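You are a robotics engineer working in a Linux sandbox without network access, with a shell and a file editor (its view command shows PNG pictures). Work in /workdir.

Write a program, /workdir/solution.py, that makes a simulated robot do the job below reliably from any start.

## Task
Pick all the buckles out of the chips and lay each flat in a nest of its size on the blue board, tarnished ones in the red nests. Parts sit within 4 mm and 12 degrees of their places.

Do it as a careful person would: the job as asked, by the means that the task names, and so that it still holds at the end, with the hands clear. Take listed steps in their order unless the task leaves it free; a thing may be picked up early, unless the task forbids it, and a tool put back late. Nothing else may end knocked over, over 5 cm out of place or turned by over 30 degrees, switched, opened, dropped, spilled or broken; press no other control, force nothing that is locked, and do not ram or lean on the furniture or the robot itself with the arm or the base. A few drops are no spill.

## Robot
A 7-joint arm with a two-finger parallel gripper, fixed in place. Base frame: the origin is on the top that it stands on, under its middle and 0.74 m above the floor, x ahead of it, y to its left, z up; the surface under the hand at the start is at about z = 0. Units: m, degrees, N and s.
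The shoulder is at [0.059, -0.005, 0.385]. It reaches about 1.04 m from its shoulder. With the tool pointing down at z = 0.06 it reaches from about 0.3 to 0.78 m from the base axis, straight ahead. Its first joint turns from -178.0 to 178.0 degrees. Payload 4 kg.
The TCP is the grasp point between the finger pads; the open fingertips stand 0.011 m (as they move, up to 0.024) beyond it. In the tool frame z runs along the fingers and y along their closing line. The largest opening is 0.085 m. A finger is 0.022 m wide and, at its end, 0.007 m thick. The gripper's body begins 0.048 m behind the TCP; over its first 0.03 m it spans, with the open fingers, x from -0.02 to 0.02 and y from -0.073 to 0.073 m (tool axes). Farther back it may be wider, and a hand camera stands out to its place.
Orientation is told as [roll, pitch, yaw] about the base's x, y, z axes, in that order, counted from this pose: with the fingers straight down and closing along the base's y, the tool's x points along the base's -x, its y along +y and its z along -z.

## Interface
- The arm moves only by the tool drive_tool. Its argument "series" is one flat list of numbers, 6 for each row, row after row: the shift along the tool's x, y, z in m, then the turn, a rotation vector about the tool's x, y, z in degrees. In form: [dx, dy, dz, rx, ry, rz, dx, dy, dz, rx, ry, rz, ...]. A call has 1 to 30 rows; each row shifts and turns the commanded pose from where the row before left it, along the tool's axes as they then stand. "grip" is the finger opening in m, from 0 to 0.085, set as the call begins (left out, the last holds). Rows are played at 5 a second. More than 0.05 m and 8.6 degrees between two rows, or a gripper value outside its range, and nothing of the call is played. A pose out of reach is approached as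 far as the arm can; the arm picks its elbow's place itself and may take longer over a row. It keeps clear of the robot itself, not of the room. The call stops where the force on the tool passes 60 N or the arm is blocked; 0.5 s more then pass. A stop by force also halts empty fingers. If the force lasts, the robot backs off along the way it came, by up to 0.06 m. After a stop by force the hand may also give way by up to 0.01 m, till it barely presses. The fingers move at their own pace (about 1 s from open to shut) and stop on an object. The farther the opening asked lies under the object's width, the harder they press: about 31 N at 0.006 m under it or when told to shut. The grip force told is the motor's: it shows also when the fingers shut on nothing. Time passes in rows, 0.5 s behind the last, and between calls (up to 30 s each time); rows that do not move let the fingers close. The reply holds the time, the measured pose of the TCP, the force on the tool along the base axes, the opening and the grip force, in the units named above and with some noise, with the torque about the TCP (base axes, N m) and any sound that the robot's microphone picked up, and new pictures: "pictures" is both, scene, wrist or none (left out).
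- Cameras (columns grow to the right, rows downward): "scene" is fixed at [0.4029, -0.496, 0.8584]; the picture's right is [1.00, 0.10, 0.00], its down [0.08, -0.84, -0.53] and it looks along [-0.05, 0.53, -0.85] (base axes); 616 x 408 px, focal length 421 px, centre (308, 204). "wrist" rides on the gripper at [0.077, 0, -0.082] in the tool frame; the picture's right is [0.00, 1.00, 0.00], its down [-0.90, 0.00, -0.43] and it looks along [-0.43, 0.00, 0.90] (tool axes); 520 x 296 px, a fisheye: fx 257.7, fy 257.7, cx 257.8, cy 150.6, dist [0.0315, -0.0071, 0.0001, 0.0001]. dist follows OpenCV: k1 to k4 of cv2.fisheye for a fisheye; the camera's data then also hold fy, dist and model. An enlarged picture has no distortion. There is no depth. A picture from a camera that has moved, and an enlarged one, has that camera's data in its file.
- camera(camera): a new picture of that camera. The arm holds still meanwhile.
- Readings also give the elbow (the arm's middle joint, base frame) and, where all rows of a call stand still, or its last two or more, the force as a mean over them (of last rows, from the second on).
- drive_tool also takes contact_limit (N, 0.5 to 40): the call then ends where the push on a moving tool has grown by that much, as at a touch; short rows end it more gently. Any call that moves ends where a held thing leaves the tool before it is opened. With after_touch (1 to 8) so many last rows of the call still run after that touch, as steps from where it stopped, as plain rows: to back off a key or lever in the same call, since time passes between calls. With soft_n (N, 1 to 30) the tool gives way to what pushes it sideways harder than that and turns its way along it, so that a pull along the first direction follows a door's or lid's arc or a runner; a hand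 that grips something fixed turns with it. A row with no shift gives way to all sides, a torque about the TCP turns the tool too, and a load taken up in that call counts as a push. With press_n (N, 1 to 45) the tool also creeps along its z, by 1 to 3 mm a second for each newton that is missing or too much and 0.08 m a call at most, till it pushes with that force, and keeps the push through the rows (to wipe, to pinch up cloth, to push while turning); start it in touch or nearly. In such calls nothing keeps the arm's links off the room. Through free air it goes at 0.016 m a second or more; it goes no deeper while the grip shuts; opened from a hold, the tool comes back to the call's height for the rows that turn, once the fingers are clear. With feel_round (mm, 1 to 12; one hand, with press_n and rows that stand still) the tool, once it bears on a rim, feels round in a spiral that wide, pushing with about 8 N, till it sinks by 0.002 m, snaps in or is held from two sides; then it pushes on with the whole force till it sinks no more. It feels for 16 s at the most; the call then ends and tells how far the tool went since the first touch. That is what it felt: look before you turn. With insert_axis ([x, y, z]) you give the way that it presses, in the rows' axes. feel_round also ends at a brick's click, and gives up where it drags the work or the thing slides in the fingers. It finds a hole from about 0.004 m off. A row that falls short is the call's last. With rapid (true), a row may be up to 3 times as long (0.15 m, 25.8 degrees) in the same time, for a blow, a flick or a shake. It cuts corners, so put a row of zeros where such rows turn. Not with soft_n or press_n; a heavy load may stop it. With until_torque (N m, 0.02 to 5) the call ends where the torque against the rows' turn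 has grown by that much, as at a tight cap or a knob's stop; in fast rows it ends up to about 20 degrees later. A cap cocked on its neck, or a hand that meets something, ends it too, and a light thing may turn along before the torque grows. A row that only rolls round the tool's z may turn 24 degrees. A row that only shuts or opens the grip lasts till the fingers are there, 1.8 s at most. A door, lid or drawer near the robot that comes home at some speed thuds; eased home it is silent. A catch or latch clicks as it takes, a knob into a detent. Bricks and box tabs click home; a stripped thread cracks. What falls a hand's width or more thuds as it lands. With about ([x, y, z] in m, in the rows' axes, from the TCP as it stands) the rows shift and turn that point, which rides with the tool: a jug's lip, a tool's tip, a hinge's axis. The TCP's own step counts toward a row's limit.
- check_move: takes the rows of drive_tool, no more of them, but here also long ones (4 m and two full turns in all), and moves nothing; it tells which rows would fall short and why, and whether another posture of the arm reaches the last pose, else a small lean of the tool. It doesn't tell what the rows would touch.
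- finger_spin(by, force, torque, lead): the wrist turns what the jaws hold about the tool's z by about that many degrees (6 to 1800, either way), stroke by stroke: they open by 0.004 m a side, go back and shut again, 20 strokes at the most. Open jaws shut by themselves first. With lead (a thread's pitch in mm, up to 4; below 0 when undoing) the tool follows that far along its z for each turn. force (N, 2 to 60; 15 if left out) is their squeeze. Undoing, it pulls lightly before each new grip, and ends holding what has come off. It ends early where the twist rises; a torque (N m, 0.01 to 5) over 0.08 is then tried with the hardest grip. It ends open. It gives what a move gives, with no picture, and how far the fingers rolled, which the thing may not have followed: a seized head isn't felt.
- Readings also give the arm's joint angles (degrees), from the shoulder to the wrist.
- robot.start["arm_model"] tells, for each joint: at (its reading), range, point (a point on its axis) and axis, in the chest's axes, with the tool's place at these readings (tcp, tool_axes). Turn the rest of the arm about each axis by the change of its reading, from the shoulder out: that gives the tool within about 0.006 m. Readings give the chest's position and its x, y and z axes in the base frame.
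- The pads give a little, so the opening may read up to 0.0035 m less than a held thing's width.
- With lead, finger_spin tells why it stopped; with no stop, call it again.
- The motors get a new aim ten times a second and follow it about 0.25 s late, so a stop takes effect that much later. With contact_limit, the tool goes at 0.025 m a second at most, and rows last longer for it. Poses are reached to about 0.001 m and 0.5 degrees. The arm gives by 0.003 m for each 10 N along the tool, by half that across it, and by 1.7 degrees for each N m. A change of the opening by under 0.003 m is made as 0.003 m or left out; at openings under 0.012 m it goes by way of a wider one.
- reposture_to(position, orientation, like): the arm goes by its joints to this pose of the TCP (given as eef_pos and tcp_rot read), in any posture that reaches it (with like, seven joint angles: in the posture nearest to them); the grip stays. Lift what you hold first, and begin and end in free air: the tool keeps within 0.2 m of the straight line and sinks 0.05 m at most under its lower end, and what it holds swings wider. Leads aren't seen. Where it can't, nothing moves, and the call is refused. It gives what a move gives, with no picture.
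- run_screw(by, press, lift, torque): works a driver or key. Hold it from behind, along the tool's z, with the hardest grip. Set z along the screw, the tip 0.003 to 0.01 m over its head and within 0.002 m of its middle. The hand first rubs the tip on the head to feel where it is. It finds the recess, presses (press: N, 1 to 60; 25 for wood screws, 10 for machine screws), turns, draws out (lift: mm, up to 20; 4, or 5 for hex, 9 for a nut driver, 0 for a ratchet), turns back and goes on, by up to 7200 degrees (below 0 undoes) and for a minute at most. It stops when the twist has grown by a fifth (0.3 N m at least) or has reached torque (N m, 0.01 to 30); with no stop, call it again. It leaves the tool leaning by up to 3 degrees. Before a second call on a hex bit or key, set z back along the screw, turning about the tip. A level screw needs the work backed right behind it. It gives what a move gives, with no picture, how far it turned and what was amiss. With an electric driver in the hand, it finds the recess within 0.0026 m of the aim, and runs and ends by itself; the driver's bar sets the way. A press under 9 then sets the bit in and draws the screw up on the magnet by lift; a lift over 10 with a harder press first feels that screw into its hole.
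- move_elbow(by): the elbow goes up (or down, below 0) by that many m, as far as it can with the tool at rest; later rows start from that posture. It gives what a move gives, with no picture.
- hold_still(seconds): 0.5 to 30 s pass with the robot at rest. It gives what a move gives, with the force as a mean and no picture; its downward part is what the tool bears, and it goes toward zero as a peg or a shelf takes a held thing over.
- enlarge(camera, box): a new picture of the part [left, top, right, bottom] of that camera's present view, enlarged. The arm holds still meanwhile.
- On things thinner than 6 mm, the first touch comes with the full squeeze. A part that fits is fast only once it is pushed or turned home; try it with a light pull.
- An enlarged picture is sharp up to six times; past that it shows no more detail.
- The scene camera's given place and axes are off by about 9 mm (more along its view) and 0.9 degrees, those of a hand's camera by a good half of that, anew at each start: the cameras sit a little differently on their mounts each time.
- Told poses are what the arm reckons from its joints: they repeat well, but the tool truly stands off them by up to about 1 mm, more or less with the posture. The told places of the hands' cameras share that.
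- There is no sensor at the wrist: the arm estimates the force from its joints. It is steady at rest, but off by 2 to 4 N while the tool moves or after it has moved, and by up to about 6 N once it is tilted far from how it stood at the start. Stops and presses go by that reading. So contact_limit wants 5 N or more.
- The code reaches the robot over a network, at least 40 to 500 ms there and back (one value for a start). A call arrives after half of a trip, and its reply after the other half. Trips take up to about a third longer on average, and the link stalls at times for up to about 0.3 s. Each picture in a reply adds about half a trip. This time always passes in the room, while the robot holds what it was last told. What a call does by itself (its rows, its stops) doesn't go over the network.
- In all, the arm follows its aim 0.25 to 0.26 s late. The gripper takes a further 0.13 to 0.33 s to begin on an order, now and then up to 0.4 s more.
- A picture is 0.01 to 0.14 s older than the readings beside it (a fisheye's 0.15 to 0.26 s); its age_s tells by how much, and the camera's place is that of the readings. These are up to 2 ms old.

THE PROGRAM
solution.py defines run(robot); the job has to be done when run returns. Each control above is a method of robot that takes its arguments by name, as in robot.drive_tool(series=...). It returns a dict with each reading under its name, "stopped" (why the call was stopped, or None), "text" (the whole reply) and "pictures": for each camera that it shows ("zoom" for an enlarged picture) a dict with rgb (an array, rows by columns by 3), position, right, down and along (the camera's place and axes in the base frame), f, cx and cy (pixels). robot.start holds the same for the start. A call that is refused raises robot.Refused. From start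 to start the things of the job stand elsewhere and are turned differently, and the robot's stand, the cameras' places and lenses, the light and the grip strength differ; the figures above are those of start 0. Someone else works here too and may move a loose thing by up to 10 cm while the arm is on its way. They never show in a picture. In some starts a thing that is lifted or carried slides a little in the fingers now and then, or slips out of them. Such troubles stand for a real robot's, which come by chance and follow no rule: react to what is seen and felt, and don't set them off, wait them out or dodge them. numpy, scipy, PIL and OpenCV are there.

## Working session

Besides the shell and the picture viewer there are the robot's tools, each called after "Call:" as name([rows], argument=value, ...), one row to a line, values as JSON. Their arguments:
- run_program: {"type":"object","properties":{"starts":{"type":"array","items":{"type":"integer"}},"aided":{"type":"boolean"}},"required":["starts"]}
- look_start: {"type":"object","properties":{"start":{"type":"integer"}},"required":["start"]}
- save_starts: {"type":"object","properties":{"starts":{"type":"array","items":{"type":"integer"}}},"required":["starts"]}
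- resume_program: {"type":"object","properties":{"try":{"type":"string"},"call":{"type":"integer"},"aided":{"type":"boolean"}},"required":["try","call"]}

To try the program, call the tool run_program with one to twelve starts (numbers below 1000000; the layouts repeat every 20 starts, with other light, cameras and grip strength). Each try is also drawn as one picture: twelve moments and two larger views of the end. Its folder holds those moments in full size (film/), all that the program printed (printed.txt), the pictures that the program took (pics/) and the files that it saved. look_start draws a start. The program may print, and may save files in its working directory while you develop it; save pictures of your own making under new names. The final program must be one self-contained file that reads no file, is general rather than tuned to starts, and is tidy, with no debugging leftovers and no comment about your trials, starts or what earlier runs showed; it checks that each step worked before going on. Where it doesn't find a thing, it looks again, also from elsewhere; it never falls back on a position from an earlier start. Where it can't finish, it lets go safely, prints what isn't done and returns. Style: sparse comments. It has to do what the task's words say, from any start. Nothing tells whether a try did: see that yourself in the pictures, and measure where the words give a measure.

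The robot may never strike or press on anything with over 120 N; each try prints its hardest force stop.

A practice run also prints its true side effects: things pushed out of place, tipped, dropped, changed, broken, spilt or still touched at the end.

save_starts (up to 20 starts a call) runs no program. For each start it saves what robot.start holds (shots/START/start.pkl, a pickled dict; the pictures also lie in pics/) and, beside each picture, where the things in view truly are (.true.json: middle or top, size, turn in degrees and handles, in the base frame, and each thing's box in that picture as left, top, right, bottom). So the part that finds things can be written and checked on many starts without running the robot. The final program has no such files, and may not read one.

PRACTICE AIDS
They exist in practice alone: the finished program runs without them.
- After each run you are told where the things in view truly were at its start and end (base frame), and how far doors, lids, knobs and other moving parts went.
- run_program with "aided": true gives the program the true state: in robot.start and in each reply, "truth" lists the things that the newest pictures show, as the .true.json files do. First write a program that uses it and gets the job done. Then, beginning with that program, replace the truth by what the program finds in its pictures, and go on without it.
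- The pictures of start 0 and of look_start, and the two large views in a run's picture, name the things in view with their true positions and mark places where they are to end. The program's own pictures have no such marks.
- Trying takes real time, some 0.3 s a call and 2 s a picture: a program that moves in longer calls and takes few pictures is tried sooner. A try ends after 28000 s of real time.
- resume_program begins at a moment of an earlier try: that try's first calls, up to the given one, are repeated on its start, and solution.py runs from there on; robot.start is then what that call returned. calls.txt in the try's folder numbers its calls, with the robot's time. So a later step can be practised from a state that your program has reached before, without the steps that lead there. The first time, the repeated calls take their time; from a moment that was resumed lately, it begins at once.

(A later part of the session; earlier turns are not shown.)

Call:
run_program(starts=[40,49,43,46,44], aided=true)

```text
start 40: the program crashed; ended at 1732 s after 1242 calls; force stops 0; side effects: none; picture: runs/015_start40/film.png
truly, at the start (base frame, m): small buckle middle [0.479, 0.031, 0.017], turned -170.0 degrees; small buckle middle [0.417, 0.096, 0.017], turned -101.0 degrees; tarnished buckle middle [0.534, -0.007, 0.013], turned -21.0 degrees; tarnished buckle middle [0.347, -0.006, 0.012], turned -168.0 degrees; small buckle middle [0.593, -0.076, 0.017], turned -91.0 degrees; small buckle middle [0.464, -0.12, 0.013], turned 125.0 degrees; small buckle middle [0.492, -0.062, 0.017], turned 69.0 degrees; small buckle middle [0.384, 0.044, 0.016], turned 47.0 degrees; medium buckle middle [0.339, -0.098, 0.022], turned 137.0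 degrees; medium buckle middle [0.465, -0.212, 0.022], turned -99.0 degrees; medium buckle middle [0.432, -0.012, 0.022], turned -68.0 degrees; medium buckle middle [0.284, -0.039, 0.022], turned -159.0 degrees; large buckle middle [0.506, -0.175, 0.023], turned 33.0 degrees; large buckle middle [0.393, -0.056, 0.023], turned 34.0 degrees; large buckle middle [0.559, -0.132, 0.023], turned 49.0 degrees; large buckle middle [0.41, -0.16, 0.023], turned 32.0 degrees
truly, at the end (base frame, m): tarnished buckle middle [0.534, -0.007, 0.013], turned -21.0 degrees; tarnished buckle middle [0.136, 0.106, 0.02], turned -44.0 degrees; small buckle middle [0.397, -0.346, 0.002], turned 30.0 degrees; small buckle middle [0.318, -0.324, 0.002], turned -179.0 degrees; small buckle middle [0.122, 0.194, 0.02], turned -45.0 degrees; medium buckle middle [0.465, -0.201, 0.022], turned -98.0 degrees; medium buckle middle [0.427, 0.006, 0.016], turned -79.0 degrees; large buckle middle [0.506, -0.175, 0.023], turned 33.0 degrees; large buckle middle [0.385, -0.044, 0.021], turned 37.0 degrees; large buckle middle [0.559, -0.132, 0.023], turned 49.0 degrees; large buckle middle [0.419, -0.141, 0.018], turned 5.0 degrees
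Traceback (most recent call last):
  File "solution.py", line 1888, in run
    job.work()
    ~~~~~~~~^^
  File "solution.py", line 1818, in work
    self.attempt(self.handle, buckle)
    ~~~~~~~~~~~~^^^^^^^^^^^^^^^^^^^^^
  File "solution.py", line 1798, in attempt
    return step(*arguments)
  File "solution.py", line 1524, in handle
    nest = self.pick(buckle, views)
  File "solution.py", line 1555, in pick
    and arm.travel(hover, [tool], grip.width + 0.03)):
        ~~~~~~~~~~^^^^^^^^^^^^^^^^^^^^^^^^^^^^^^^^^^
  File "solution.py", line 1100, in travel
    self.insist(self.drive(path, 1, grip))
                ~~~~~~~~~~^^^^^^^^^^^^^^^
  File "solution.py", line 1085, in drive
    stopped = self.follow(path[:count], rest * (count >= len(path)), grip)
  File "solution.py", line 999, in follow
    note('    at', self.pose.p.round(4), self.reply['tcp_rot'], 'h', round(self.wound), 'q', np.round(self.reply['joint angles']).astype(int), 'F', self.reply['force'], 'w', self.reply['width'], self.reply['grip_force'], (stopped or '')[:90])  # DEV
    ~~~~^^^^^^^^^^^^^^^^^^^^^^^^^^^^^^^^^^^^^^^^^^^^^^^^^^^^^^^^^^^^^^^^^^^^^^^^^^^^^^^^^^^^^^^^^^^^^^^^^^^^^^^^^^^^^^^^^^^^^^^^^^^^^^^^^^^^^^^^^^^^^^^^^^^^^^^^^^^^^^^^^^^^^^^^^^^^^^^^^^^^^^^^^^^^^^^^^^^^^^^^^^^^^^^^^^^^^^^^^^^^^^^^^^^^^^^^^^
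  File "solution.py", line 1869, in note
    if _time.time() - _LOG[1] > LIMIT: raise RuntimeError('time limit')
                                       ^^^^^^^^^^^^^^^^^^^^^^^^^^^^^^^^
RuntimeError: time limit

start 49: the program crashed; ended at 1741 s after 1598 calls; force stops 0; side effects: none; picture: runs/015_start49/film.png
truly, at the start (base frame, m): small buckle middle [0.477, 0.04, 0.017], turned -172.0 degrees; small buckle middle [0.415, 0.091, 0.017], turned -99.0 degrees; tarnished buckle middle [0.538, -0.009, 0.015], turned -20.0 degrees; tarnished buckle middle [0.336, 0.009, 0.017], turned -163.0 degrees; small buckle middle [0.593, -0.076, 0.017], turned -91.0 degrees; small buckle middle [0.445, -0.11, 0.017], turned 112.0 degrees; small buckle middle [0.507, -0.067, 0.016], turned 70.0 degrees; small buckle middle [0.37, 0.064, 0.016], turned 44.0 degrees; medium buckle middle [0.339, -0.098, 0.022], turned 137.0 degrees; medium buckle middle [0.468, -0.209, 0.022], turned -101.0 degrees; medium buckle middle [0.432, -0.012, 0.022], turned -68.0 degrees; medium buckle middle [0.284, -0.039, 0.022], turned -159.0 degrees; large buckle middle [0.51, -0.173, 0.023], turned 31.0 degrees; large buckle middle [0.393, -0.056, 0.023], turned 34.0 degrees; large buckle middle [0.559, -0.132, 0.023], turned 49.0 degrees; large buckle middle [0.41, -0.16, 0.023], turned 32.0 degrees
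truly, at the end (base frame, m): small buckle middle [0.367, -0.373, 0.002], turned -165.0 degrees; small buckle middle [0.051, 0.225, 0.026], turned -45.0 degrees; tarnished buckle middle [0.535, -0.008, 0.014], turned -18.0 degrees; tarnished buckle middle [0.336, 0.009, 0.017], turned -164.0 degrees; small buckle middle [0.071, 0.246, 0.02], turned -45.0 degrees; small buckle middle [0.219, -0.209, 0.002], turned 42.0 degrees; medium buckle middle [0.346, -0.114, 0.018], turned 163.0 degrees; medium buckle middle [0.468, -0.209, 0.022], turned -101.0 degrees; medium buckle middle [0.432, -0.012, 0.022], turned -68.0 degrees; medium buckle middle [0.284, -0.039, 0.022], turned -159.0 degrees; large buckle middle [0.51, -0.173, 0.023], turned 31.0 degrees; large buckle middle [0.393, -0.056, 0.023], turned 34.0 degrees; large buckle middle [0.559, -0.132, 0.023], turned 49.0 degrees; large buckle middle [0.407, -0.161, 0.023], turned 28.0 degrees; leaflet middle [0.491, 0.264, 0.133], turned -45.0 degrees
Traceback (most recent call last):
  File "solution.py", line 1888, in run
    job.work()
    ~~~~~~~~^^
  File "solution.py", line 1818, in work
    self.attempt(self.handle, buckle)
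    ~~~~~~~~~~~~^^^^^^^^^^^^^^^^^^^^^
  File "solution.py", line 1798, in attempt
    return step(*arguments)
  File "solution.py", line 1501, in handle
    buckle, views = self.inspect(expected)
                    ~~~~~~~~~~~~^^^^^^^^^^
  File "solution.py", line 1473, in inspect
    note('  seen', buckle, truth(self, buckle.pose.p))  # DEV
    ~~~~^^^^^^^^^^^^^^^^^^^^^^^^^^^^^^^^^^^^^^^^^^^^^^
  File "solution.py", line 1869, in note
    if _time.time() - _LOG[1] > LIMIT: raise RuntimeError('time limit')
                                       ^^^^^^^^^^^^^^^^^^^^^^^^^^^^^^^^
RuntimeError: time limit

start 43: the program crashed; ended at 2077 s after 1581 calls; force stops 0; side effects: none; picture: runs/015_start43/film.png
truly, at the start (base frame, m): small buckle middle [0.419, 0.37, 0.014], turned -133.0 degrees; small buckle middle [0.327, 0.363, 0.017], turned -56.0 degrees; tarnished buckle middle [0.498, 0.367, 0.017], turned 27.0 degrees; tarnished buckle middle [0.311, 0.234, 0.014], turned -107.0 degrees; small buckle middle [0.568, 0.363, 0.017], turned -49.0 degrees; small buckle middle [0.492, 0.237, 0.017], turned 157.0 degrees; small buckle middle [0.492, 0.308, 0.017], turned 117.0 degrees; small buckle middle [0.332, 0.304, 0.017], turned 81.0 degrees; medium buckle middle [0.409, 0.17, 0.022], turned -178.0 degrees; medium buckle middle [0.579, 0.183, 0.022], turned -56.0 degrees; medium buckle middle [0.414, 0.297, 0.022], turned -23.0 degrees; medium buckle middle [0.329, 0.176, 0.022], turned -109.0 degrees; large buckle middle [0.583, 0.239, 0.023], turned 76.0 degrees; large buckle middle [0.418, 0.239, 0.023], turned 79.0 degrees; large buckle middle [0.589, 0.302, 0.023], turned 94.0 degrees; large buckle middle [0.503, 0.177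, 0.023], turned 77.0 degrees
truly, at the end (base frame, m): small buckle middle [0.417, -0.004, 0.002], turned 120.0 degrees; small buckle middle [0.049, 0.223, 0.02], turned 0.0 degrees; tarnished buckle middle [0.488, 0.335, 0.012], turned 25.0 degrees; small buckle middle [0.627, -0.002, 0.002], turned 29.0 degrees; small buckle middle [-0.023, 0.184, 0.024], turned 0.0 degrees; small buckle middle [0.05, 0.21, 0.025], turned 0.0 degrees; small buckle middle [-0.023, 0.223, 0.02], turned 0.0 degrees; medium buckle middle [0.415, 0.17, 0.022], turned -177.0 degrees; medium buckle middle [0.581, 0.182, 0.022], turned -53.0 degrees; medium buckle middle [0.431, 0.298, 0.019], turned -37.0 degrees; medium buckle middle [0.329, 0.176, 0.022], turned -109.0 degrees; large buckle middle [0.583, 0.239, 0.023], turned 76.0 degrees; large buckle middle [0.418, 0.239, 0.023], turned 79.0 degrees; large buckle middle [0.589, 0.302, 0.023], turned 94.0 degrees; large buckle middle [0.503, 0.177, 0.023], turned 77.0 degrees; leaflet middle [0.258, 0.527, 0.133], turned 0.0 degrees
Traceback (most recent call last):
  File "solution.py", line 1888, in run
    job.work()
    ~~~~~~~~^^
  File "solution.py", line 1818, in work
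    self.attempt(self.handle, buckle)
    ~~~~~~~~~~~~^^^^^^^^^^^^^^^^^^^^^
  File "solution.py", line 1798, in attempt
    return step(*arguments)
  File "solution.py", line 1501, in handle
    buckle, views = self.inspect(expected)
                    ~~~~~~~~~~~~^^^^^^^^^^
  File "solution.py", line 1467, in inspect
    views.append(arm.look_at(expected.pose.p, 0.15, 0.75 * SIZES[size][1] + 0.012, heading, slant))
                 ~~~~~~~~~~~^^^^^^^^^^^^^^^^^^^^^^^^^^^^^^^^^^^^^^^^^^^^^^^^^^^^^^^^^^^^^^^^^^^^^^
  File "solution.py", line 1160, in look_at
    self.face(point, distance, heading, slant)
    ~~~~~~~~~^^^^^^^^^^^^^^^^^^^^^^^^^^^^^^^^^
  File "solution.py", line 1155, in face
    if path and not self.drive(path, 2, WIDE_OPEN):
                    ~~~~~~~~~~^^^^^^^^^^^^^^^^^^^^
  File "solution.py", line 1085, in drive
    stopped = self.follow(path[:count], rest * (count >= len(path)), grip)
  File "solution.py", line 999, in follow
    note('    at', self.pose.p.round(4), self.reply['tcp_rot'], 'h', round(self.wound), 'q', np.round(self.reply['joint angles']).astype(int), 'F', self.reply['force'], 'w', self.reply['width'], self.reply['grip_force'], (stopped or '')[:90])  # DEV
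    ~~~~^^^^^^^^^^^^^^^^^^^^^^^^^^^^^^^^^^^^^^^^^^^^^^^^^^^^^^^^^^^^^^^^^^^^^^^^^^^^^^^^^^^^^^^^^^^^^^^^^^^^^^^^^^^^^^^^^^^^^^^^^^^^^^^^^^^^^^^^^^^^^^^^^^^^^^^^^^^^^^^^^^^^^^^^^^^^^^^^^^^^^^^^^^^^^^^^^^^^^^^^^^^^^^^^^^^^^^^^^^^^^^^^^^^^^^^^^^
  File "solution.py", line 1869, in note
    if _time.time() - _LOG[1] > LIMIT: raise RuntimeError('time limit')
                                       ^^^^^^^^^^^^^^^^^^^^^^^^^^^^^^^^
RuntimeError: time limit

start 46: the program crashed; ended at 1505 s after 1113 calls; force stops 0; side effects: none; picture: runs/015_start46/film.png
truly, at the start (base frame, m): small buckle middle [0.409, 0.362, 0.017], turned -125.0 degrees; small buckle middle [0.327, 0.363, 0.017], turned -56.0 degrees; tarnished buckle middle [0.472, 0.36, 0.006], turned 17.0 degrees; tarnished buckle middle [0.321, 0.24, 0.016], turned -121.0 degrees; small buckle middle [0.587, 0.366, 0.013], turned -50.0 degrees; small buckle middle [0.482, 0.239, 0.015], turned 148.0 degrees; small buckle middle [0.506, 0.301, 0.016], turned 101.0 degrees; small buckle middle [0.334, 0.304, 0.017], turned 88.0 degrees; medium buckle middle [0.409, 0.17, 0.022], turned -178.0 degrees; medium buckle middle [0.579, 0.183, 0.022], turned -56.0 degrees; medium buckle middle [0.414, 0.297, 0.022], turned -23.0 degrees; medium buckle middle [0.328, 0.173, 0.022], turned -114.0 degrees; large buckle middle [0.583, 0.239, 0.023], turned 76.0 degrees; large buckle middle [0.418, 0.239, 0.023], turned 79.0 degrees; large buckle middle [0.589, 0.302, 0.023], turned 94.0 degrees; large buckle middle [0.503, 0.177, 0.023], turned 77.0 degrees
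truly, at the end (base frame, m): tarnished buckle middle [0.473, 0.361, 0.006], turned 17.0 degrees; small buckle middle [0.415, -0.004, 0.002], turned -120.0 degrees; small buckle middle [0.486, 0.035, 0.002], turned 30.0 degrees; medium buckle middle [0.427, 0.161, 0.014], turned -149.0 degrees; medium buckle middle [0.595, 0.175, 0.018], turned -69.0 degrees; medium buckle middle [0.414, 0.297, 0.022], turned -23.0 degrees; medium buckle middle [0.328, 0.173, 0.022], turned -114.0 degrees; large buckle middle [0.583, 0.239, 0.023], turned 76.0 degrees; large buckle middle [0.418, 0.239, 0.023], turned 79.0 degrees; large buckle middle [0.589, 0.302, 0.023], turned 94.0 degrees; large buckle middle [0.502, 0.177, 0.023], turned 77.0 degrees
Traceback (most recent call last):
  File "solution.py", line 1888, in run
    job.work()
    ~~~~~~~~^^
  File "solution.py", line 1818, in work
    self.attempt(self.handle, buckle)
    ~~~~~~~~~~~~^^^^^^^^^^^^^^^^^^^^^
  File "solution.py", line 1798, in attempt
    return step(*arguments)
  File "solution.py", line 1501, in handle
    buckle, views = self.inspect(expected)
                    ~~~~~~~~~~~~^^^^^^^^^^
  File "solution.py", line 1467, in inspect
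    views.append(arm.look_at(expected.pose.p, 0.15, 0.75 * SIZES[size][1] + 0.012, heading, slant))
                 ~~~~~~~~~~~^^^^^^^^^^^^^^^^^^^^^^^^^^^^^^^^^^^^^^^^^^^^^^^^^^^^^^^^^^^^^^^^^^^^^^
  File "solution.py", line 1160, in look_at
    self.face(point, distance, heading, slant)
    ~~~~~~~~~^^^^^^^^^^^^^^^^^^^^^^^^^^^^^^^^^
  File "solution.py", line 1155, in face
    if path and not self.drive(path, 2, WIDE_OPEN):
                    ~~~~~~~~~~^^^^^^^^^^^^^^^^^^^^
  File "solution.py", line 1085, in drive
    stopped = self.follow(path[:count], rest * (count >= len(path)), grip)
  File "solution.py", line 999, in follow
    note('    at', self.pose.p.round(4), self.reply['tcp_rot'], 'h', round(self.wound), 'q', np.round(self.reply['joint angles']).astype(int), 'F', self.reply['force'], 'w', self.reply['width'], self.reply['grip_force'], (stopped or '')[:90])  # DEV
    ~~~~^^^^^^^^^^^^^^^^^^^^^^^^^^^^^^^^^^^^^^^^^^^^^^^^^^^^^^^^^^^^^^^^^^^^^^^^^^^^^^^^^^^^^^^^^^^^^^^^^^^^^^^^^^^^^^^^^^^^^^^^^^^^^^^^^^^^^^^^^^^^^^^^^^^^^^^^^^^^^^^^^^^^^^^^^^^^^^^^^^^^^^^^^^^^^^^^^^^^^^^^^^^^^^^^^^^^^^^^^^^^^^^^^^^^^^^^^^
  File "solution.py", line 1869, in note
    if _time.time() - _LOG[1] > LIMIT: raise RuntimeError('time limit')
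                                       ^^^^^^^^^^^^^^^^^^^^^^^^^^^^^^^^
RuntimeError: time limit

start 44: the program ran to its end; ended at 540 s after 399 calls; force stops 0; side effects: none; picture: runs/015_start44/film.png
truly, at the start (base frame, m): small buckle middle [0.476, 0.111, 0.017], turned -168.0 degrees; small buckle middle [0.414, 0.164, 0.017], turned -101.0 degrees; tarnished buckle middle [0.526, 0.057, 0.013], turned -48.0 degrees; tarnished buckle middle [0.332, 0.071, 0.017], turned -161.0 degrees; small buckle middle [0.593, -0.005, 0.017], turned -91.0 degrees; small buckle middle [0.466, -0.052, 0.012], turned 109.0 degrees; small buckle middle [0.498, -0.011, 0.013], turned 62.0 degrees; small buckle middle [0.363, 0.113, 0.012], turned 31.0 degrees; medium buckle middle [0.339, -0.027, 0.022], turned 137.0 degrees; medium buckle middle [0.468, -0.143, 0.022], turned -96.0 degrees; medium buckle middle [0.432, 0.059, 0.022], turned -68.0 degrees; medium buckle middle [0.284, 0.032, 0.022], turned -159.0 degrees; large buckle middle [0.507, -0.103, 0.023], turned 36.0 degrees; large buckle middle [0.393, 0.015, 0.023], turned 34.0 degrees; large buckle middle [0.559, -0.061, 0.023], turned 49.0 degrees; large buckle middle [0.41, -0.089, 0.023], turned 33.0 degrees
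truly, at the end (base frame, m): small buckle middle [0.476, 0.111, 0.017], turned -168.0 degrees; small buckle middle [0.085, 0.228, 0.02], turned -45.0 degrees; tarnished buckle middle [0.524, 0.061, 0.012], turned -49.0 degrees; tarnished buckle middle [0.136, 0.177, 0.02], turned -45.0 degrees; small buckle middle [0.593, -0.005, 0.017], turned -91.0 degrees; small buckle middle [0.467, -0.053, 0.011], turned 107.0 degrees; small buckle middle [0.498, -0.013, 0.012], turned 58.0 degrees; small buckle middle [0.363, 0.112, 0.012], turned 29.0 degrees; medium buckle middle [0.339, -0.027, 0.022], turned 137.0 degrees; medium buckle middle [0.468, -0.143, 0.022], turned -96.0 degrees; medium buckle middle [0.432, 0.059, 0.022], turned -68.0 degrees; medium buckle middle [0.284, 0.032, 0.022], turned -159.0 degrees; large buckle middle [0.507, -0.103, 0.023], turned 36.0 degrees; large buckle middle [0.393, 0.015, 0.023], turned 34.0 degrees; large buckle middle [0.559, -0.061, 0.023], turned 49.0 degrees; large buckle middle [0.41, -0.089, 0.023], turned 33.0 degrees
open []
```

```bash
cd /workdir && cat > lh.sh <<'E'
#!/bin/bash
# lh.sh run from to [pattern]: key events
awk -v a=${2:-0} -v b=${3:-99999} '$1+0>=a && $1+0<=b' runs/$1/log.txt | grep "${4:-SETBACK\|  place \|shove\|by nest\|KEEP\|STRAIGHT\|final drop}" | sed 's/ tilt / t /g; s/ yaw / y /g; s/  */ /g; s/tarnished/tarn/g; s/ c 0.00//g; s/ b -\?0.0[0-2]//g; s/stopped in row/row/; s/\[ /[/g; s/ \]/]/g; s/\(\.[0-9][0-9][0-9]\)[0-9]*/\1/g; s/\. / /g; s/\.\]/]/g' | cut -c1-${W:-125}
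E
chmod +x lh.sh; ./lh.sh 015_start43 | uniq -f1 -c | cut -c7- | head -70
```

```text
1  98 KEEP {0, 1, 2, 4, 5}
1  226 place small [-108 -42] drop 0.4 short 0.0
1  229 final drop 0.4 short 0.0 gap 11.1
1  246 by nest [-108 -42] [0.2 -0.3 0.1] -0.5 0.7 | TRUE [-0.2 0.4 0] y -0 t 0 z [0.018, 0.022]
1  327 place small [-36 -42] drop 0.4 short 0.0
1  329 final drop 0.4 short 0.0 gap 8.5
1  345 by nest [-36 -42] [0.4 0.4 -0.6] 0.2 0.7 | TRUE [0.6 1.2 0] y -0 t 0 z [0.018, 0.022]
1  406 place small [-108 -94] drop 6.6 short 0.029
1  408 final drop 6.6 short 0.029 gap 6.6
1  420 by nest [-108 -94] [0.5 30.1 6.3] -0.0 1.3 | TRUE [-0.3 29.4 6] y -0 t 2 z [0.023, 0.028]
1  427 shove 46.6 to 30.6 lean 63.0 skew 0 gap 6.0
1  437 by nest [-108 -94] [0.6 31.3 6.9] -0.2 1.1 | TRUE [-0.3 29.4 6] y -0 t 1 z [0.023, 0.028]
1  445 shove 47.8 to 31.8 lean 63.0 skew 0 gap 6.6
1  459 by nest [-108 -94] [0.6 32 7.2] -1.5 1.8 | TRUE [-0.3 31.4 6] y -1 t 2 z [0.023, 0.029]
1  466 shove 48.6 to 32.6 lean 63.0 skew 0 gap 7.1
1  479 by nest [-108 -94] [-0.1 28.8 7.3] -2.1 0.8 | TRUE [-0.3 28.4 6] y -2 t 1 z [0.024, 0.028]
1  485 shove 45.5 to 29.5 lean 65.0 skew 0 gap 6.7
1  567 place small [-36 -94] drop 6.6 short 0.044
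1  569 final drop 6.6 short 0.044 gap 4.6
1  580 by nest [-36 -94] [0.6 45 6.4] 0.4 5.0 | TRUE [-0.5 45.2 5] y -0 t 5 z [0.022, 0.029]
1  586 shove 61.4 to 45.4 lean 45.0 skew 0 gap 5.4
1  597 by nest [-36 -94] [-0.6 43.3 4.7] 0.9 4.7 | TRUE [-0.5 42.2 5] y -0 t 5 z [0.022, 0.029]
1  605 shove 59.8 to 43.8 lean 55.0 skew 15 gap 7.3
1  619 by nest [-36 -94] [0.6 38.9 6.8] -0.3 4.0 | TRUE [-0.5 38.2 5] y -0 t 5 z [0.022, 0.029]
1  625 shove 55.4 to 39.4 lean 58.0 skew 15 gap 5.8
1  640 by nest [-36 -94] [1.1 38.4 5.5] -0.8 4.2 | TRUE [-0.5 39.2 5] y -0 t 5 z [0.022, 0.029]
1  648 shove 54.9 to 38.9 lean 61.0 skew 15 gap 7.5
1 1150 SETBACK the buckle has moved
2 1164 SETBACK the fingers missed
1 1233 SETBACK row 1: the held thing left the tool; the commanded pose is now the measured one
2 1297 SETBACK the fingers missed
1 1389 STRAIGHTEN [16 63 38 88 138 -67 23] [39 28 11 96 -6 56 5] None
1 1416 place tarn [36 -94] drop 7.6 short 0.0
1 1419 final drop 6.9 short 0.0 gap 7.0
1 1435 by nest [36 -94] [-0.6 1.8 -0.7] 0.4 0.9 | TRUE [-0.8 1 0] y -0 t 0 z [0.018, 0.022]
1 1493 by nest [-108 -94] [-0.5 13.8 4.2] -179.2 11.2 | TRUE [-0.4 13.4 4] y -0 t 15 z [0.018, 0.03]
1 1494 SETBACK no grip in reach
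1 1759 by nest [-36 -94] [-0.5 40.1 6.3] -0.4 4.0 | TRUE [-0.5 40.2 5] y -0 t 5 z [0.022, 0.029]
1 1777 shove 56.6 to 40.6 lean 58.0 skew 15 gap 6.6
1 1808 by nest [-36 -94] [1 38 5.6] -0.4 4.1 | TRUE [-0.5 38.2 5] y -0 t 5 z [0.022, 0.029]
1 1819 shove 54.5 to 38.5 lean 61.0 skew 15 gap 7.2
1 1873 by nest [-36 -94] [1.3 42 5.3] -0.6 4.3 | TRUE [0.5 43.2 5] y -1 t 5 z [0.022, 0.029]
1 1883 shove 58.4 to 42.4 lean 55.0 skew 15 gap 6.2
```

```bash
cd /workdir && awk '$1+0>=404 && $1+0<=458' runs/015_start43/log.txt | grep -v 'check:\|board off\|HANDLE\|seen' | sed 's/  */ /g; s/\[ /[/g' | cut -c1-190
```

```text
 404 at [-0.0421 0.2939 0.089 ] [4.6, 39.8, 96.6] h 353 q [87 62 -24 94 11 68 160] F [0.5, -0.5, -0.1] w 0.0279 17.2 
 405 elbow 0.02 to 0.003 [96 59 -9 94 -1 66 173] 357.1 None
 406 at [-0.0204 0.256 0.0769] [2.7, 62.5, 92.4] h 352 q [88 75 -17 81 4 87 165] F [0.0, -1.5, -2.0] w 0.0279 17.3 
 406 place small [-108. -94.] drop 6.6 short 0.029
 407 at [-0.0208 0.2424 0.059 ] [2.8, 62.0, 92.4] h 352 q [85 78 -22 83 9 84 161] F [1.0, 0.1, -1.1] w 0.0279 18.1 
 407 held <small [-21.4 221.3 39.8] yaw -0.3 tilt 1.6 s 0.79 c 0.00 b -0.01> was 0.22 change [0.9 -0.3 1.1] [-0.1 1.5 -0.5] | true smal [-21. 222. 40.] yaw -1.0 tilt 1
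 408 final drop 6.6 short 0.029 gap 6.6
 409 at [-0.0229 0.2213 0.0463] [-0.3, 61.9, 90.2] h 351 q [86 78 -22 87 10 79 159] F [-0.1, 0.5, -1.8] w 0.0279 17.2 
 410 at [-0.0229 0.2212 0.0463] [-0.3, 61.9, 90.2] h 351 q [86 78 -22 87 10 80 159] F [-0.2, 0.7, -2.1] w 0.0279 17.5 
 410 at [-0.0239 0.2217 0.0465] [-1.1, 62.3, 89.5] h 350 q [86 79 -22 86 10 80 158] F [0.3, 1.4, -1.3] w 0.0279 17.3 
 411 at [-0.023 0.2212 0.0464] [-0.2, 61.9, 90.2] h 351 q [86 78 -22 87 10 79 159] F [1.0, 0.1, 1.4] w 0.0279 18.1 
 412 at [-0.0231 0.2211 0.0464] [-0.3, 61.9, 90.2] h 351 q [86 78 -22 87 10 79 159] F [1.1, 0.0, 1.4] w 0.0279 17.6 
 412 release off [-0. -0.3 0.6]
 412 at [-0.0229 0.2214 0.0459] [-0.8, 62.1, 89.7] h 350 q [86 79 -22 86 10 80 158] F [-0.9, 1.6, 0.0] w 0.0341 0.0 
 413 at [-0.0228 0.2565 0.0757] [-0.9, 62.0, 89.6] h 351 q [87 76 -22 81 9 87 159] F [-0.1, -1.7, -1.3] w 0.0343 0.2 
 415 at [-0.0237 0.2596 0.0844] [-29.3, 52.0, 53.7] h 330 q [89 71 -17 85 4 82 142] F [0.0, -0.3, -1.2] w 0.0851 0.0 
 416 at [-0.0241 0.2611 0.0945] [-41.9, 36.0, 31.6] h 307 q [92 65 -10 90 -1 77 125] F [-0.5, -1.1, -2.0] w 0.0851 0.0 
 416 at [-0.0243 0.2634 0.104 ] [-44.7, 20.4, 15.4] h 286 q [95 60 -4 95 -6 73 110] F [0.2, -0.3, -1.9] w 0.0851 0.0 
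 417 at [-0.0256 0.2666 0.1137] [-43.8, 5.3, -0.6] h 264 q [98 56 2 98 -11 69 93] F [1.6, 0.0, -1.7] w 0.0851 0.1 
 417 at [-0.026 0.2688 0.123 ] [-38.8, -8.0, -17.5] h 242 q [103 52 9 103 -16 66 77] F [-0.8, 0.6, -1.2] w 0.0851 0.0 
 419 at [-0.0029 0.2471 0.1585] [-2.7, -25.7, -107.1] h 161 q [116 40 35 122 -35 57 17] F [-0.7, -0.5, -0.5] w 0.0851 0.1 
 419 at [-0.0014 0.2459 0.161 ] [-0.1, -24.5, -114.5] h 154 q [122 41 44 123 -39 59 16] F [-0.3, -0.8, -0.8] w 0.0851 0.2 
 420 by nest [-108. -94.] [0.5 30.1 6.3] -0.0 1.3 | TRUE [-0.3 29.4 6. ] yaw -0 tilt 2 z [0.023, 0.028]
 423 at [-0.032 0.2585 0.1153] [-38.4, -13.5, -24.5] h 233 q [109 54 17 104 -23 67 74] F [1.2, 0.1, -0.3] w 0.0 18.3 
 423 at [-0.0304 0.2613 0.107 ] [-44.4, -0.4, -6.5] h 255 q [104 57 10 99 -17 70 90] F [-0.2, 0.4, 0.9] w 0.0 18.3 
 424 at [-0.0287 0.2598 0.0966] [-46.7, 14.3, 9.1] h 277 q [100 61 4 95 -12 73 107] F [-1.0, 0.0, -2.4] w 0.0 18.1 
 425 at [-0.0268 0.2613 0.0884] [-45.1, 31.2, 24.7] h 299 q [97 65 -3 90 -7 77 124] F [1.0, -0.1, 0.0] w 0.0 18.7 
 425 at [-0.0242 0.2606 0.0795] [-36.5, 47.7, 43.6] h 322 q [92 70 -10 85 -1 81 140] F [1.0, -0.1, 1.4] w 0.0 18.6 
 426 at [-0.0226 0.2614 0.0708] [-12.9, 60.8, 74.9] h 344 q [90 76 -16 80 4 86 158] F [-0.1, -1.0, -0.6] w 0.0 18.9 
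 427 at [-0.0222 0.2628 0.0667] [0.4, 62.9, 90.9] h 352 q [88 78 -19 78 7 88 162] F [0.7, -0.1, -0.2] w 0.0 18.8 
 427 shove 46.6 to 30.6 lean 63.0 skew 0 gap 6.0
 427 at [-0.0218 0.2393 0.0467] [-0.5, 63.2, 89.5] h 351 q [86 80 -23 82 10 84 159] F [1.2, 1.7, 1.2] w 0.0 18.3 
 428 at [-0.0218 0.2394 0.046 ] [0.3, 62.9, 90.3] h 351 q [86 80 -23 82 10 84 159] F [0.0, 0.9, 0.2] w 0.0 18.9 
 430 at [-0.0216 0.2238 0.0469] [0.2, 62.6, 90.7] h 351 q [85 79 -23 86 11 81 158] F [-0.3, 3.0, -1.2] w 0.0 13.1 stopped in row 12: the force on the tool changed by as much as was asked; th
 431 at [-0.0227 0.2615 0.0669] [0.3, 62.9, 90.4] h 351 q [85 79 -24 78 10 89 158] F [1.7, -0.4, -1.9] w 0.0 18.9 
 432 at [-0.0236 0.2803 0.0836] [-16.8, 47.3, 67.7] h 336 q [87 67 -20 88 8 76 146] F [-0.4, 0.3, 0.2] w 0.0596 0.0 
 433 at [-0.0236 0.2912 0.0959] [-23.8, 33.8, 51.2] h 319 q [89 59 -16 95 6 67 132] F [0.5, -1.0, -1.5] w 0.0851 0.1 
 434 at [-0.0193 0.2853 0.1033] [-32.7, 23.4, 28.2] h 297 q [92 56 -10 98 0 65 116] F [-1.0, 0.1, 0.0] w 0.0851 0.1 
 434 at [-0.0146 0.2803 0.1102] [-36.5, 11.8, 8.9] h 276 q [93 53 -4 101 -6 63 100] F [1.3, -1.3, 0.1] w 0.0851 0.1 
 436 at [0.0018 0.2608 0.1389] [-20.4, -29.5, -71.5] h 193 q [104 47 21 111 -26 63 38] F [0.9, -1.2, -1.2] w 0.0851 0.0 
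 436 at [0.0083 0.2526 0.1503] [0.0, -34.4, -115.0] h 158 q [109 46 32 114 -33 66 12] F [-0.7, -1.8, -1.4] w 0.0851 0.0 
 437 by nest [-108. -94.] [0.6 31.3 6.9] -0.2 1.1 | TRUE [-0.3 29.4 6. ] yaw -0 tilt 1 z [0.023, 0.028]
 440 at [-0.0265 0.29 0.1495] [-39.0, -12.0, -25.1] h 235 q [100 50 8 98 -16 72 68] F [2.4, -2.3, -0.9] w 0.0 17.6 
 441 at [-0.0324 0.2956 0.1432] [-42.8, -0.3, -8.5] h 254 q [98 53 2 94 -12 75 83] F [1.7, 0.0, -0.7] w 0.0 17.7 
 441 at [-0.0301 0.2879 0.1269] [-45.4, 13.3, 7.6] h 275 q [95 58 -5 91 -6 77 98] F [1.1, 0.1, -0.3] w 0.0 17.9 
 442 at [-0.0274 0.2807 0.111 ] [-44.7, 28.5, 21.8] h 296 q [92 63 -10 88 -2 79 115] F [0.4, 0.9, 0.6] w 0.0 17.8 
 443 at [-0.0252 0.2751 0.0944] [-38.7, 43.5, 38.9] h 317 q [89 69 -16 84 3 83 130] F [-1.1, 0.0, 0.4] w 0.0 17.5 
 443 at [-0.0232 0.2675 0.0784] [-22.2, 57.8, 63.6] h 337 q [87 75 -21 80 8 87 147] F [2.3, -0.7, -0.5] w 0.0 17.5 
 444 at [-0.0216 0.2636 0.0672] [0.2, 62.8, 90.3] h 352 q [85 79 -25 78 11 89 158] F [-0.5, 0.9, -0.5] w 0.0 17.3 
 445 elbow 0.025 to 0.003 [94 76 -8 78 -1 88 170] 426.4 None
 445 shove 47.8 to 31.8 lean 63.0 skew 0 gap 6.6
 446 at [-0.0214 0.2402 0.0459] [0.0, 62.8, 90.2] h 351 q [90 78 -15 82 4 83 165] F [0.5, 0.7, -2.1] w 0.0 17.6 
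 447 at [-0.0223 0.2414 0.0456] [0.8, 63.2, 90.8] h 351 q [89 79 -17 81 6 84 164] F [0.2, -1.1, -1.0] w 0.0 18.3 
 447 at [-0.0214 0.2406 0.0458] [-0.8, 63.1, 89.4] h 351 q [88 79 -19 81 7 84 162] F [0.9, -2.6, -2.1] w 0.0 17.2 
 448 at [-0.0216 0.2406 0.0468] [0.1, 62.8, 90.2] h 351 q [87 80 -21 82 9 84 160] F [-0.7, -1.2, -0.8] w 0.0 17.9 
 450 at [-0.0216 0.2229 0.0471] [-0.2, 62.6, 90.0] h 351 q [86 79 -21 86 9 80 160] F [3.4, 5.7, 1.5] w 0.0 13.3 
 451 at [-0.0228 0.261 0.0655] [0.4, 63.7, 90.5] h 351 q [87 79 -21 78 8 89 161] F [0.3, 1.1, -3.4] w 0.0 18.0 
 453 at [-0.0262 0.2728 0.076 ] [-29.2, 51.3, 54.8] h 330 q [90 72 -16 82 4 83 143] F [1.1, 1.6, 0.8] w 0.0596 0.2 
 453 at [-0.0263 0.2803 0.0866] [-40.0, 35.8, 34.3] h 309 q [93 66 -10 86 -1 78 127] F [0.2, -1.9, -1.2] w 0.0851 0.0 
 454 at [-0.0213 0.2769 0.0952] [-45.5, 21.0, 16.3] h 288 q [96 63 -3 91 -6 75 111] F [1.0, 0.6, -0.4] w 0.0851 0.0 
 454 at [-0.0168 0.2724 0.1039] [-46.2, 6.6, 0.6] h 267 q [98 59 3 95 -11 72 96] F [-0.9, -1.9, -0.5] w 0.0851 0.2 
 455 at [-0.0126 0.2697 0.1127] [-43.2, -7.2, -16.0] h 246 q [101 56 10 99 -16 70 81] F [0.1, -2.0, -2.3] w 0.0851 0.0 
 456 at [-0.0068 0.2659 0.1216] [-37.5, -19.3, -34.3] h 226 q [103 54 15 103 -20 69 65] F [0.3, 0.7, -1.2] w 0.0851 0.0 
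 458 at [0.0086 0.2533 0.1507] [0.3, -34.1, -114.9] h 158 q [112 48 37 115 -35 68 15] F [0.8, -0.9, -1.2] w 0.0851 0.1 
```

```bash
cd /workdir && ./lh.sh 015_start49 0 9999 'SETBACK\|  place \|shove\|by nest\|KEEP\|STRAIGHT\|final drop\|  grip .*for \[\|closed' | awk '/ grip /{g=$0;next} /closed/{if(g)print g,"|",$3,$5; g="";next} {print}' | sed 's/ along.*for/ for/' | uniq -f1 -c | cut -c7- | head -48
```

```text
1  107 KEEP {0, 1, 2, 4, 5}
1  202 grip <grip h 90 lean 50 for [-108 -42] | 28.1 28.0
1  219 place small [-108 -42] drop 0.4 short 0.0
1  222 final drop 0.4 short 0.0 gap 8.1
1  234 by nest [-108 -42] [-0.3 0.2 -0.1] -0.2 0.9 | TRUE [0.6 -0.4 0] y 0 t 0 z [0.018, 0.022]
1  297 STRAIGHTEN [-0 62 56 145 -110 35 43] [-12 18 0 112 -0 50 0] None
1  314 grip <grip h 39 lean 51 for [-36 -42] | 37.1 37.8
1  343 place small [-36 -42] drop 4.7 short 0.0
1  346 final drop 5.4 short 0.0 gap 9.0
1  356 by nest [-36 -42] [0.5 0.1 0.2] -2.0 0.8 | TRUE [1.2 -1 0] y -2 t 0 z [0.018, 0.022]
1  404 grip <grip h 141 lean 39 for [-108 -94] | 37.1 37.8
1  416 place small [-108 -94] drop 6.6 short 0.023
1  418 final drop 6.6 short 0.023 gap 5.6
1  426 by nest [-108 -94] [0.1 22.8 6] 0.3 3.4 | TRUE [1.3 22.6 6] y 0 t 2 z [0.023, 0.029]
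1  475 by nest [-108 -94] [0.4 23.7 7] -0.0 3.6 | TRUE [1.3 22.6 6] y 0 t 2 z [0.023, 0.029]
1  528 by nest [-108 -94] [-0 23 6] 0.3 3.1 | TRUE [1.3 22.6 6] y 0 t 2 z [0.023, 0.029]
1  577 by nest [-108 -94] [-0.1 23.1 6.1] 0.3 3.0 | TRUE [1.3 22.6 6] y 0 t 2 z [0.023, 0.029]
1  618 SETBACK no grip in reach | 28.1 28.0
1  658 grip <grip h 39 lean 63 for [-36 -94] | 37.1 37.8
1  673 place small [-36 -94] drop 6.6 short 0.023
1  675 final drop 6.7 short 0.029 gap 4.6
1  689 by nest [-36 -94] [2.5 30.7 8.5] -0.5 1.3 | TRUE [1.3 28.4 6] y -1 t 2 z [0.023, 0.028]
1  696 shove 47.2 to 31.2 lean 58.0 skew -40 gap 5.9
1  708 by nest [-36 -94] [0.8 29.2 7.5] -0.1 1.0 | TRUE [0.5 27.7 6] y 0 t 1 z [0.023, 0.028]
1  715 shove 45.7 to 29.7 lean 58.0 skew -45 gap 5.8
1  728 by nest [-36 -94] [1.4 27.5 7.2] 0.7 0.5 | TRUE [0.5 26.2 6] y 1 t 1 z [0.024, 0.028]
1  735 shove 44.1 to 28.1 lean 61.0 skew -45 gap 7.5
1  748 by nest [-36 -94] [-1.5 15 5.1] 0.2 14.4 | TRUE [0.6 12.1 4] y 1 t 15 z [0.018, 0.03]
1  756 shove 31.4 to 17.0 lean 65.0 skew -45 gap 5.9
1  956 SETBACK no buckle shows in the fingers
1 1152 STRAIGHTEN [-25 50 35 127 106 -31 -104] [-13 18 -1 112 1 49 -0] None
7 1217 SETBACK row 3: the held thing left the tool; the commanded pose is now the measured one
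1 1464 STRAIGHTEN [44 94 143 129 125 -116 -175] [-12 18 1 112 -0 49 0] None
1 1704 STRAIGHTEN [57 80 130 133 125 -95 -176] [-12 18 0 112 0 49 -0] None
1 1850 SETBACK the fingers missed
1 1875 STRAIGHTEN [4 28 35 108 148 -63 -35] [-12 18 1 113 -0 49 1] None
```

```bash
cd /workdir && for r in 015_start40 015_start46; do echo $r; ./lh.sh $r 0 9999 'SETBACK\|  place \|shove\|by nest\|STRAIGHT\|final drop' | cut -c1-100| uniq -f1 -c | cut -c7- | head -26; done
```

```text
015_start40
1  248 place small [-108 -42] drop 2.8 short 0.0
1  251 final drop 3.5 short 0.0 gap 6.6
1  273 by nest [-108 -42] [0.5 -0.6 -0] 0.0 1.1 | TRUE [0.1 -0.6 0] y 0 t 0 z [0.018, 0.022]
1  375 place small [-36 -42] drop 5.8 short 0.0
1  378 final drop 6.6 short 0.0 gap 9.3
1  394 by nest [-36 -42] [1 0.3 1.1] -0.2 1.0 | TRUE [0 -0.6 0] y 0 t 0 z [0.018, 0.022]
1  419 SETBACK row 6: the held thing left the tool; the commanded pose is now the measured one
1  461 SETBACK row 9: the held thing left the tool; the commanded pose is now the measured one
1  484 SETBACK the fingers missed
1  546 SETBACK row 9: the held thing left the tool; the commanded pose is now the measured one
1  564 SETBACK row 4: the held thing left the tool; the commanded pose is now the measured one
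1  599 STRAIGHTEN [-36 67 -4 74 -147 -70 27] [-13 18 0 112 -0 49 1] None
1  624 place small [-108 -94] drop 6.6 short 0.029
1  626 final drop 6.6 short 0.026 gap 7.2
1  634 by nest [-108 -94] [0.3 26 5.2] 0.4 4.3 | TRUE [0.1 25.9 7] y -180 t 180 z [0.025, 0.029]
1  637 shove 42.6 to 26.6 lean 50.0 skew 20 gap 7.7
1  648 by nest [-108 -94] [-0.3 9.6 3.1] 0.0 17.3 | TRUE [0.1 8.9 4] y -180 t 163 z [0.017, 0.03]
1  656 shove 25.9 to 17.0 lean 58.0 skew 20 gap 7.2
1  669 by nest [-108 -94] [0 1.3 0.1] -0.2 0.7 | TRUE [0.1 -1 0] y -180 t 180 z [0.018, 0.022]
1  705 SETBACK the fingers missed
1  720 SETBACK the buckle has moved
1  754 SETBACK the fingers missed
1  814 place small [-36 -94] drop 6.6 short 0.029
1  816 final drop 6.7 short 0.023 gap 3.7
1  829 by nest [-36 -94] [0.3 22.9 6.1] -1.0 3.4 | TRUE [-0.7 22.4 6] y 0 t 2 z [0.023, 0.029]
1  836 shove 39.6 to 23.6 lean 61.0 skew -45 gap 5.1
015_start46
1  234 place small [-108 -42] drop 0.4 short 0.0
1  238 final drop 0.4 short 0.0 gap 11.2
1  273 by nest [-108 -42] [1.2 -0.1 0.4] -0.1 0.9 | TRUE [1.7 0.4 0] y -0 t 0 z [0.018, 0.022]
1  362 place small [-36 -42] drop 0.4 short 0.0
1  365 final drop 0.4 short 0.0 gap 9.9
1  386 by nest [-36 -42] [-0.2 -0 0.1] -0.2 0.7 | TRUE [0.5 0.4 0] y -0 t 0 z [0.018, 0.022]
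1  468 place small [-108 -94] drop 6.7 short 0.029
1  470 final drop 6.6 short 0.029 gap 7.1
1  490 by nest [-108 -94] [1.5 30.9 7.4] -0.5 0.6 | TRUE [-0.3 29.4 6] y -0 t 2 z [0.023, 0.028]
1  504 shove 47.4 to 31.4 lean 63.0 skew 0 gap 7.0
1  525 by nest [-108 -94] [3 25.7 7.9] -0.9 2.6 | TRUE [2.7 23.4 6] y -1 t 2 z [0.023, 0.029]
1  537 shove 42.4 to 26.4 lean 61.0 skew 0 gap 4.6
1  563 by nest [-108 -94] [0.9 9.7 3.9] 179.1 15.4 | TRUE [0.7 10.4 4] y -2 t 14 z [0.018, 0.03]
1  563 SETBACK no grip in reach
1  573 by nest [-108 -94] [-0.2 9.8 3.4] 175.8 12.9 | TRUE [0.7 10.4 4] y -2 t 14 z [0.018, 0.03]
1  573 SETBACK no grip in reach
1  637 place small [-36 -94] drop 6.6 short 0.044
1  640 final drop 6.6 short 0.044 gap 5.6
1  659 by nest [-36 -94] [0.3 44.6 5.6] -0.9 5.2 | TRUE [0.5 44.3 5] y -1 t 5 z [0.022, 0.029]
1  671 shove 61.1 to 45.1 lean 50.0 skew 15 gap 5.9
1  691 by nest [-36 -94] [1.5 38.6 6.3] -0.5 4.4 | TRUE [0.5 37.3 5] y -0 t 5 z [0.022, 0.029]
1  704 shove 55.1 to 39.1 lean 61.0 skew 20 gap 7.0
1  731 by nest [-36 -94] [0.9 37.6 5.2] -0.7 4.4 | TRUE [0.5 37.3 5] y -0 t 5 z [0.022, 0.029]
1  745 shove 54.1 to 38.1 lean 61.0 skew 20 gap 6.3
1  774 by nest [-36 -94] [0.9 38 5.6] -0.5 4.4 | TRUE [0.5 37.3 5] y -0 t 5 z [0.022, 0.029]
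1  788 shove 54.5 to 38.5 lean 61.0 skew 20 gap 6.6
```

```bash
cd /workdir && awk '$1+0>=426 && $1+0<=470' runs/015_start49/log.txt | grep check | cut -c1-175 | head -5;  awk '$1+0>=426 && $1+0<=470' runs/015_start49/log.txt | grep -c check; grep ' sheet' runs/015_start4[09]/log.txt; W=150 ./lh.sh 015_start49 756 1330 'SETBACK\|HANDLE\|seen\|held <\|examined\|set down' | head -44 | cut -c1-130
```

```text
 427     check: row 7 (row 7: the arm would meet the robot's body; short by 0.006 m and 6.0 degrees; another posture of the arm reaches the last pose)
 427     check: row 8 (row 8: the arm would meet the robot's body; short by 0.005 m and 6.0 degrees; another posture of the arm reaches the last pose)
 428     check: row 28, 29, 30 (row 28: the arm would meet the robot's body; short by 0.002 m and 13.0 degrees; another posture of the arm reaches the last pose)
 429     check: row 28, 29, 30 (row 28: the arm would meet the robot's body; short by 0.003 m and 10.0 degrees; another posture of the arm reaches the last pose)
 429     check: row 8 (row 8: the arm would meet the robot's body; short by 0.006 m and 5.0 degrees; another posture of the arm reaches the last pose)
72
runs/015_start40/log.txt:  45 sheet [0.087 0.155 0.   ] 2.0
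runs/015_start49/log.txt:  46 sheet [0.17  0.171 0.   ] 0.0
 762 HANDLE <small [477.8 40.3 16.6] y -171.9 t 0.9 s 0.73 c 0.01> open 3
 767 seen <small [477.4 40.3 17.4] y -171.8 t 1.3 s 0.86> | true smal [477 40 17] y -172.0 t 1
 786 held <small [466.9 29.6 49.5] y -172.4 t 52.4 s 0.52> was 0.02 change [0.3 1 -0.4] [2.4 0.7 0] | true smal [467 29 50] y -172
 790 set down excess 0 flat lean 1
 794 HANDLE <small [317.4 -324 2] y 165.0 t 0.0 s 0.86> open 3
 795 seen <small [317.2 -323.4 1.6] y 164.7 t 1.3 s 0.90> | true smal [317 -323 2] y 165.0 t 0
 797 examined <small [317.4 -323.4 1.3] y 164.6 t 1.0 s 0.81> up 0.81 down 0.67 chips 0 clean True
 806 held <small [317.5 -320.7 32.8] y 167.3 t 20.1 s 0.43> was 0.2 change [-0.1 -2.3 -2.5] [-20 2.2 2.7] | true smal [316 -322 36
 808 set down excess 0 flat lean -20
 811 HANDLE <small [366.8 -373.6 2] y 180.0 t 0.0 s 0.81> open 3
 813 seen <small [366.6 -374 1.9] y 177.7 t 1.2 s 0.90> | true smal [366 -374 2] y 178.0 t 0
 816 examined <small [366.7 -373.9 2.1] y 177.7 t 1.4 s 0.82> up 0.82 down 0.63 chips 0 clean True
 824 held <small [366.2 -372.8 31.8] y 178.8 t 20.2 s 0.36> was 0.06 change [0.1 -1.1 -3.5] [-19.7 1.2 1.2] | true smal [366 -374 
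 826 set down excess 0 flat lean -20
 829 HANDLE <small [345.7 -295.7 2] y -165.0 t 0.0 s 0.82> open 3
 832 seen <small [344.9 -294.5 2.2] y -166.2 t 1.2 s 0.90> | true smal [345 -295 2] y -166.0 t 0
 834 examined <small [345 -294.6 2.1] y -166.3 t 1.0 s 0.87> up 0.87 down 0.64 chips 0 clean True
 843 held <small [344 -292.2 33] y -164.1 t 20.4 s 0.40> was 0.08 change [0 -1.9 -2.4] [-20.2 2.2 2.2] | true smal [344 -294 35] y
 845 set down excess 0 flat lean -20
 849 HANDLE <small [366.8 -373.6 2] y -165.0 t 0.0 s 0.87> open 3
 852 seen <small [366.6 -374.7 2] y -166.2 t 1.5 s 0.88> | true smal [366 -374 2] y -166.0 t 0
 854 examined <small [366.9 -374.7 1.8] y -166.3 t 0.8 s 0.72> up 0.72 down 0.5 chips 0 clean True
 865 held <small [366.9 -372 33] y -164.9 t 20.0 s 0.39> was 0.18 change [0.1 -2 -2.7] [-19.9 1.4 1.4] | true smal [367 -374 36] y
 868 set down excess 0 flat lean -20
 872 HANDLE <small [317.4 -324 2] y -165.0 t 0.0 s 0.72> open 3
 874 seen <small [316.9 -324.9 2] y -166.6 t 2.1 s 0.89> | true smal [317 -325 2] y -166.0 t 0
 877 examined <small [316.9 -324.9 1.8] y -166.6 t 0.6 s 0.83> up 0.83 down 0.68 chips 0 clean True
 886 held <small [316.8 -322.5 32.7] y -164.0 t 20.1 s 0.39> was 0.26 change [-0.1 -1.9 -2.8] [-20 2.2 2.1] | true smal [317 -324 
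 888 set down excess 0 flat lean 0
 892 HANDLE <small [507.4 -66.9 15.1] y 70.1 t 4.7 s 0.69 c 0.09> open 3
 896 seen <small [506.1 -67.2 16.2] y 69.2 t 1.5 s 0.75 c 0.05> | true smal [506 -67 16] y 69.0 t 1
 913 held <small [504.5 -66.8 49.2] y 115.2 t 54.1 s 0.36 c 0.14> was 0.04 change [0.3 0.5 0.2] [1 -0.5 0] | true smal [504 -67 50
 917 set down excess 0 flat lean 0
 921 HANDLE <small [317.4 -324 2] y 105.0 t 0.0 s 0.75 c 0.05> open 3
 923 seen <small [318 -323.9 1.7] y 104.6 t 0.7 s 0.79 c 0.05> | true smal [318 -323 2] y 105.0 t 0
 925 examined <small [317.9 -323.9 1.8] y 104.7 t 0.2 s 0.74 c 0.07> up 0.74 down 0.51 chips 1 clean False
 935 held <small [318.6 -323.4 33.1] y 105.4 t 27.0 s 0.21 c 0.16> was -0.15 change [-0.1 0.3 -1.9] [-27.1 0.1 0.1] | true smal [3
 937 set down excess 0 flat lean 0
 942 HANDLE <small [268 -274.4 2] y 105.0 t 0.0 s 0.74 c 0.07> open 3
 944 seen <small [267.6 -274.8 2.2] y 105.0 t 1.0 s 0.81 c 0.05> | true smal [267 -274 2] y 105.0 t 0
 946 examined <small [267.5 -274.9 2] y 104.9 t 0.7 s 0.75 c 0.07> up 0.75 down 0.53 chips 1 clean False
 956 held <small [259.8 -276.9 32.1] y 109.6 t 35.8 s 0.19 c 0.02> was 0.11 change [-0.4 7.5 -4.2] [-35 2.9 4.4] | true smal [267 
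 956 SETBACK no buckle shows in the fingers
 968 HANDLE <small [432.6 -146.7 18] y 104.8 t 1.5 s 0.75 c 0.07> open 3
```

```bash
cd /workdir && grep -h 'examined' runs/01[1-5]*/log.txt | grep -v 'tilt 1[5-8][0-9]' | sed 's/.*> up//' | awk '{d=$1-$3; printf "%.2f ", d}' | tr ' ' '\n' | sort -n | awk '{a[NR]=$1} END{for(i=1;i<=25;i++) printf "%s ",a[i]; print "... median",a[int(NR/2)],NR}'; W=170 ./lh.sh 015_start40 546 626 'SETBACK\|seen\|held <\|examined\|set down'
```

```text
-0.01 0.01 0.04 0.07 0.09 0.10 0.10 0.10 0.10 0.10 0.11 0.11 0.11 0.12 0.12 0.12 0.12 0.12 0.12 0.12 0.12 0.12 0.13 0.13 0.13 ... median 0.18 179
 546 SETBACK row 9: the held thing left the tool; the commanded pose is now the measured one
 553 seen <small [241.4 256.5 20.8] y 69.1 t 21.5 s 0.94 b -0.03> | true smal [241 256 20] y 71.0 t 21
 562 held <small [237.7 249.4 52.7] y 69.3 t 21.5 s 0.93> was 0.36 change [-0.2 0.8 -1] [-0.7 0.1 0.4] | true smal [237 249 53] y 71.0 t 22
 564 SETBACK row 4: the held thing left the tool; the commanded pose is now the measured one
 571 seen <small [259.7 233.7 20] y 73.2 t 1.2 s 0.95> | true smal [259 234 20] y -107.0 t 180
 582 held <small [259.7 233.2 49.7] y 73.9 t 6.4 s 0.83> was 0.47 change [-0.7 0.3 -1] [5.9 0.8 0.7] | true smal [260 233 51] y -106.0 t 179
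 590 set down excess 0 flat lean 36
 602 seen <small [368.5 -375.4 1.8] y -75.5 t 2.6 s 0.89> | true smal [368 -374 2] y 105.0 t 180
 604 examined <small [368.6 -375.4 1.3] y -75.5 t 0.9 s 0.83> up 0.83 down 0.82 chips 0 clean True
 614 held <small [367.8 -376 35.7] y -74.1 t 7.5 s 0.68> was 0.13 change [1.2 0.1 -0.6] [-0.3 -7.9 1.9] | true smal [367 -376 36] y 106.0 t 179
 626 held <small [55.3 239.3 43.5] y -44.7 t 6.4 s 0.89> was 0.69 change [-0.4 0.1 0.2] [-0.1 6.4 0.2] | true smal [55 239 44] y 135.0 t 172
```

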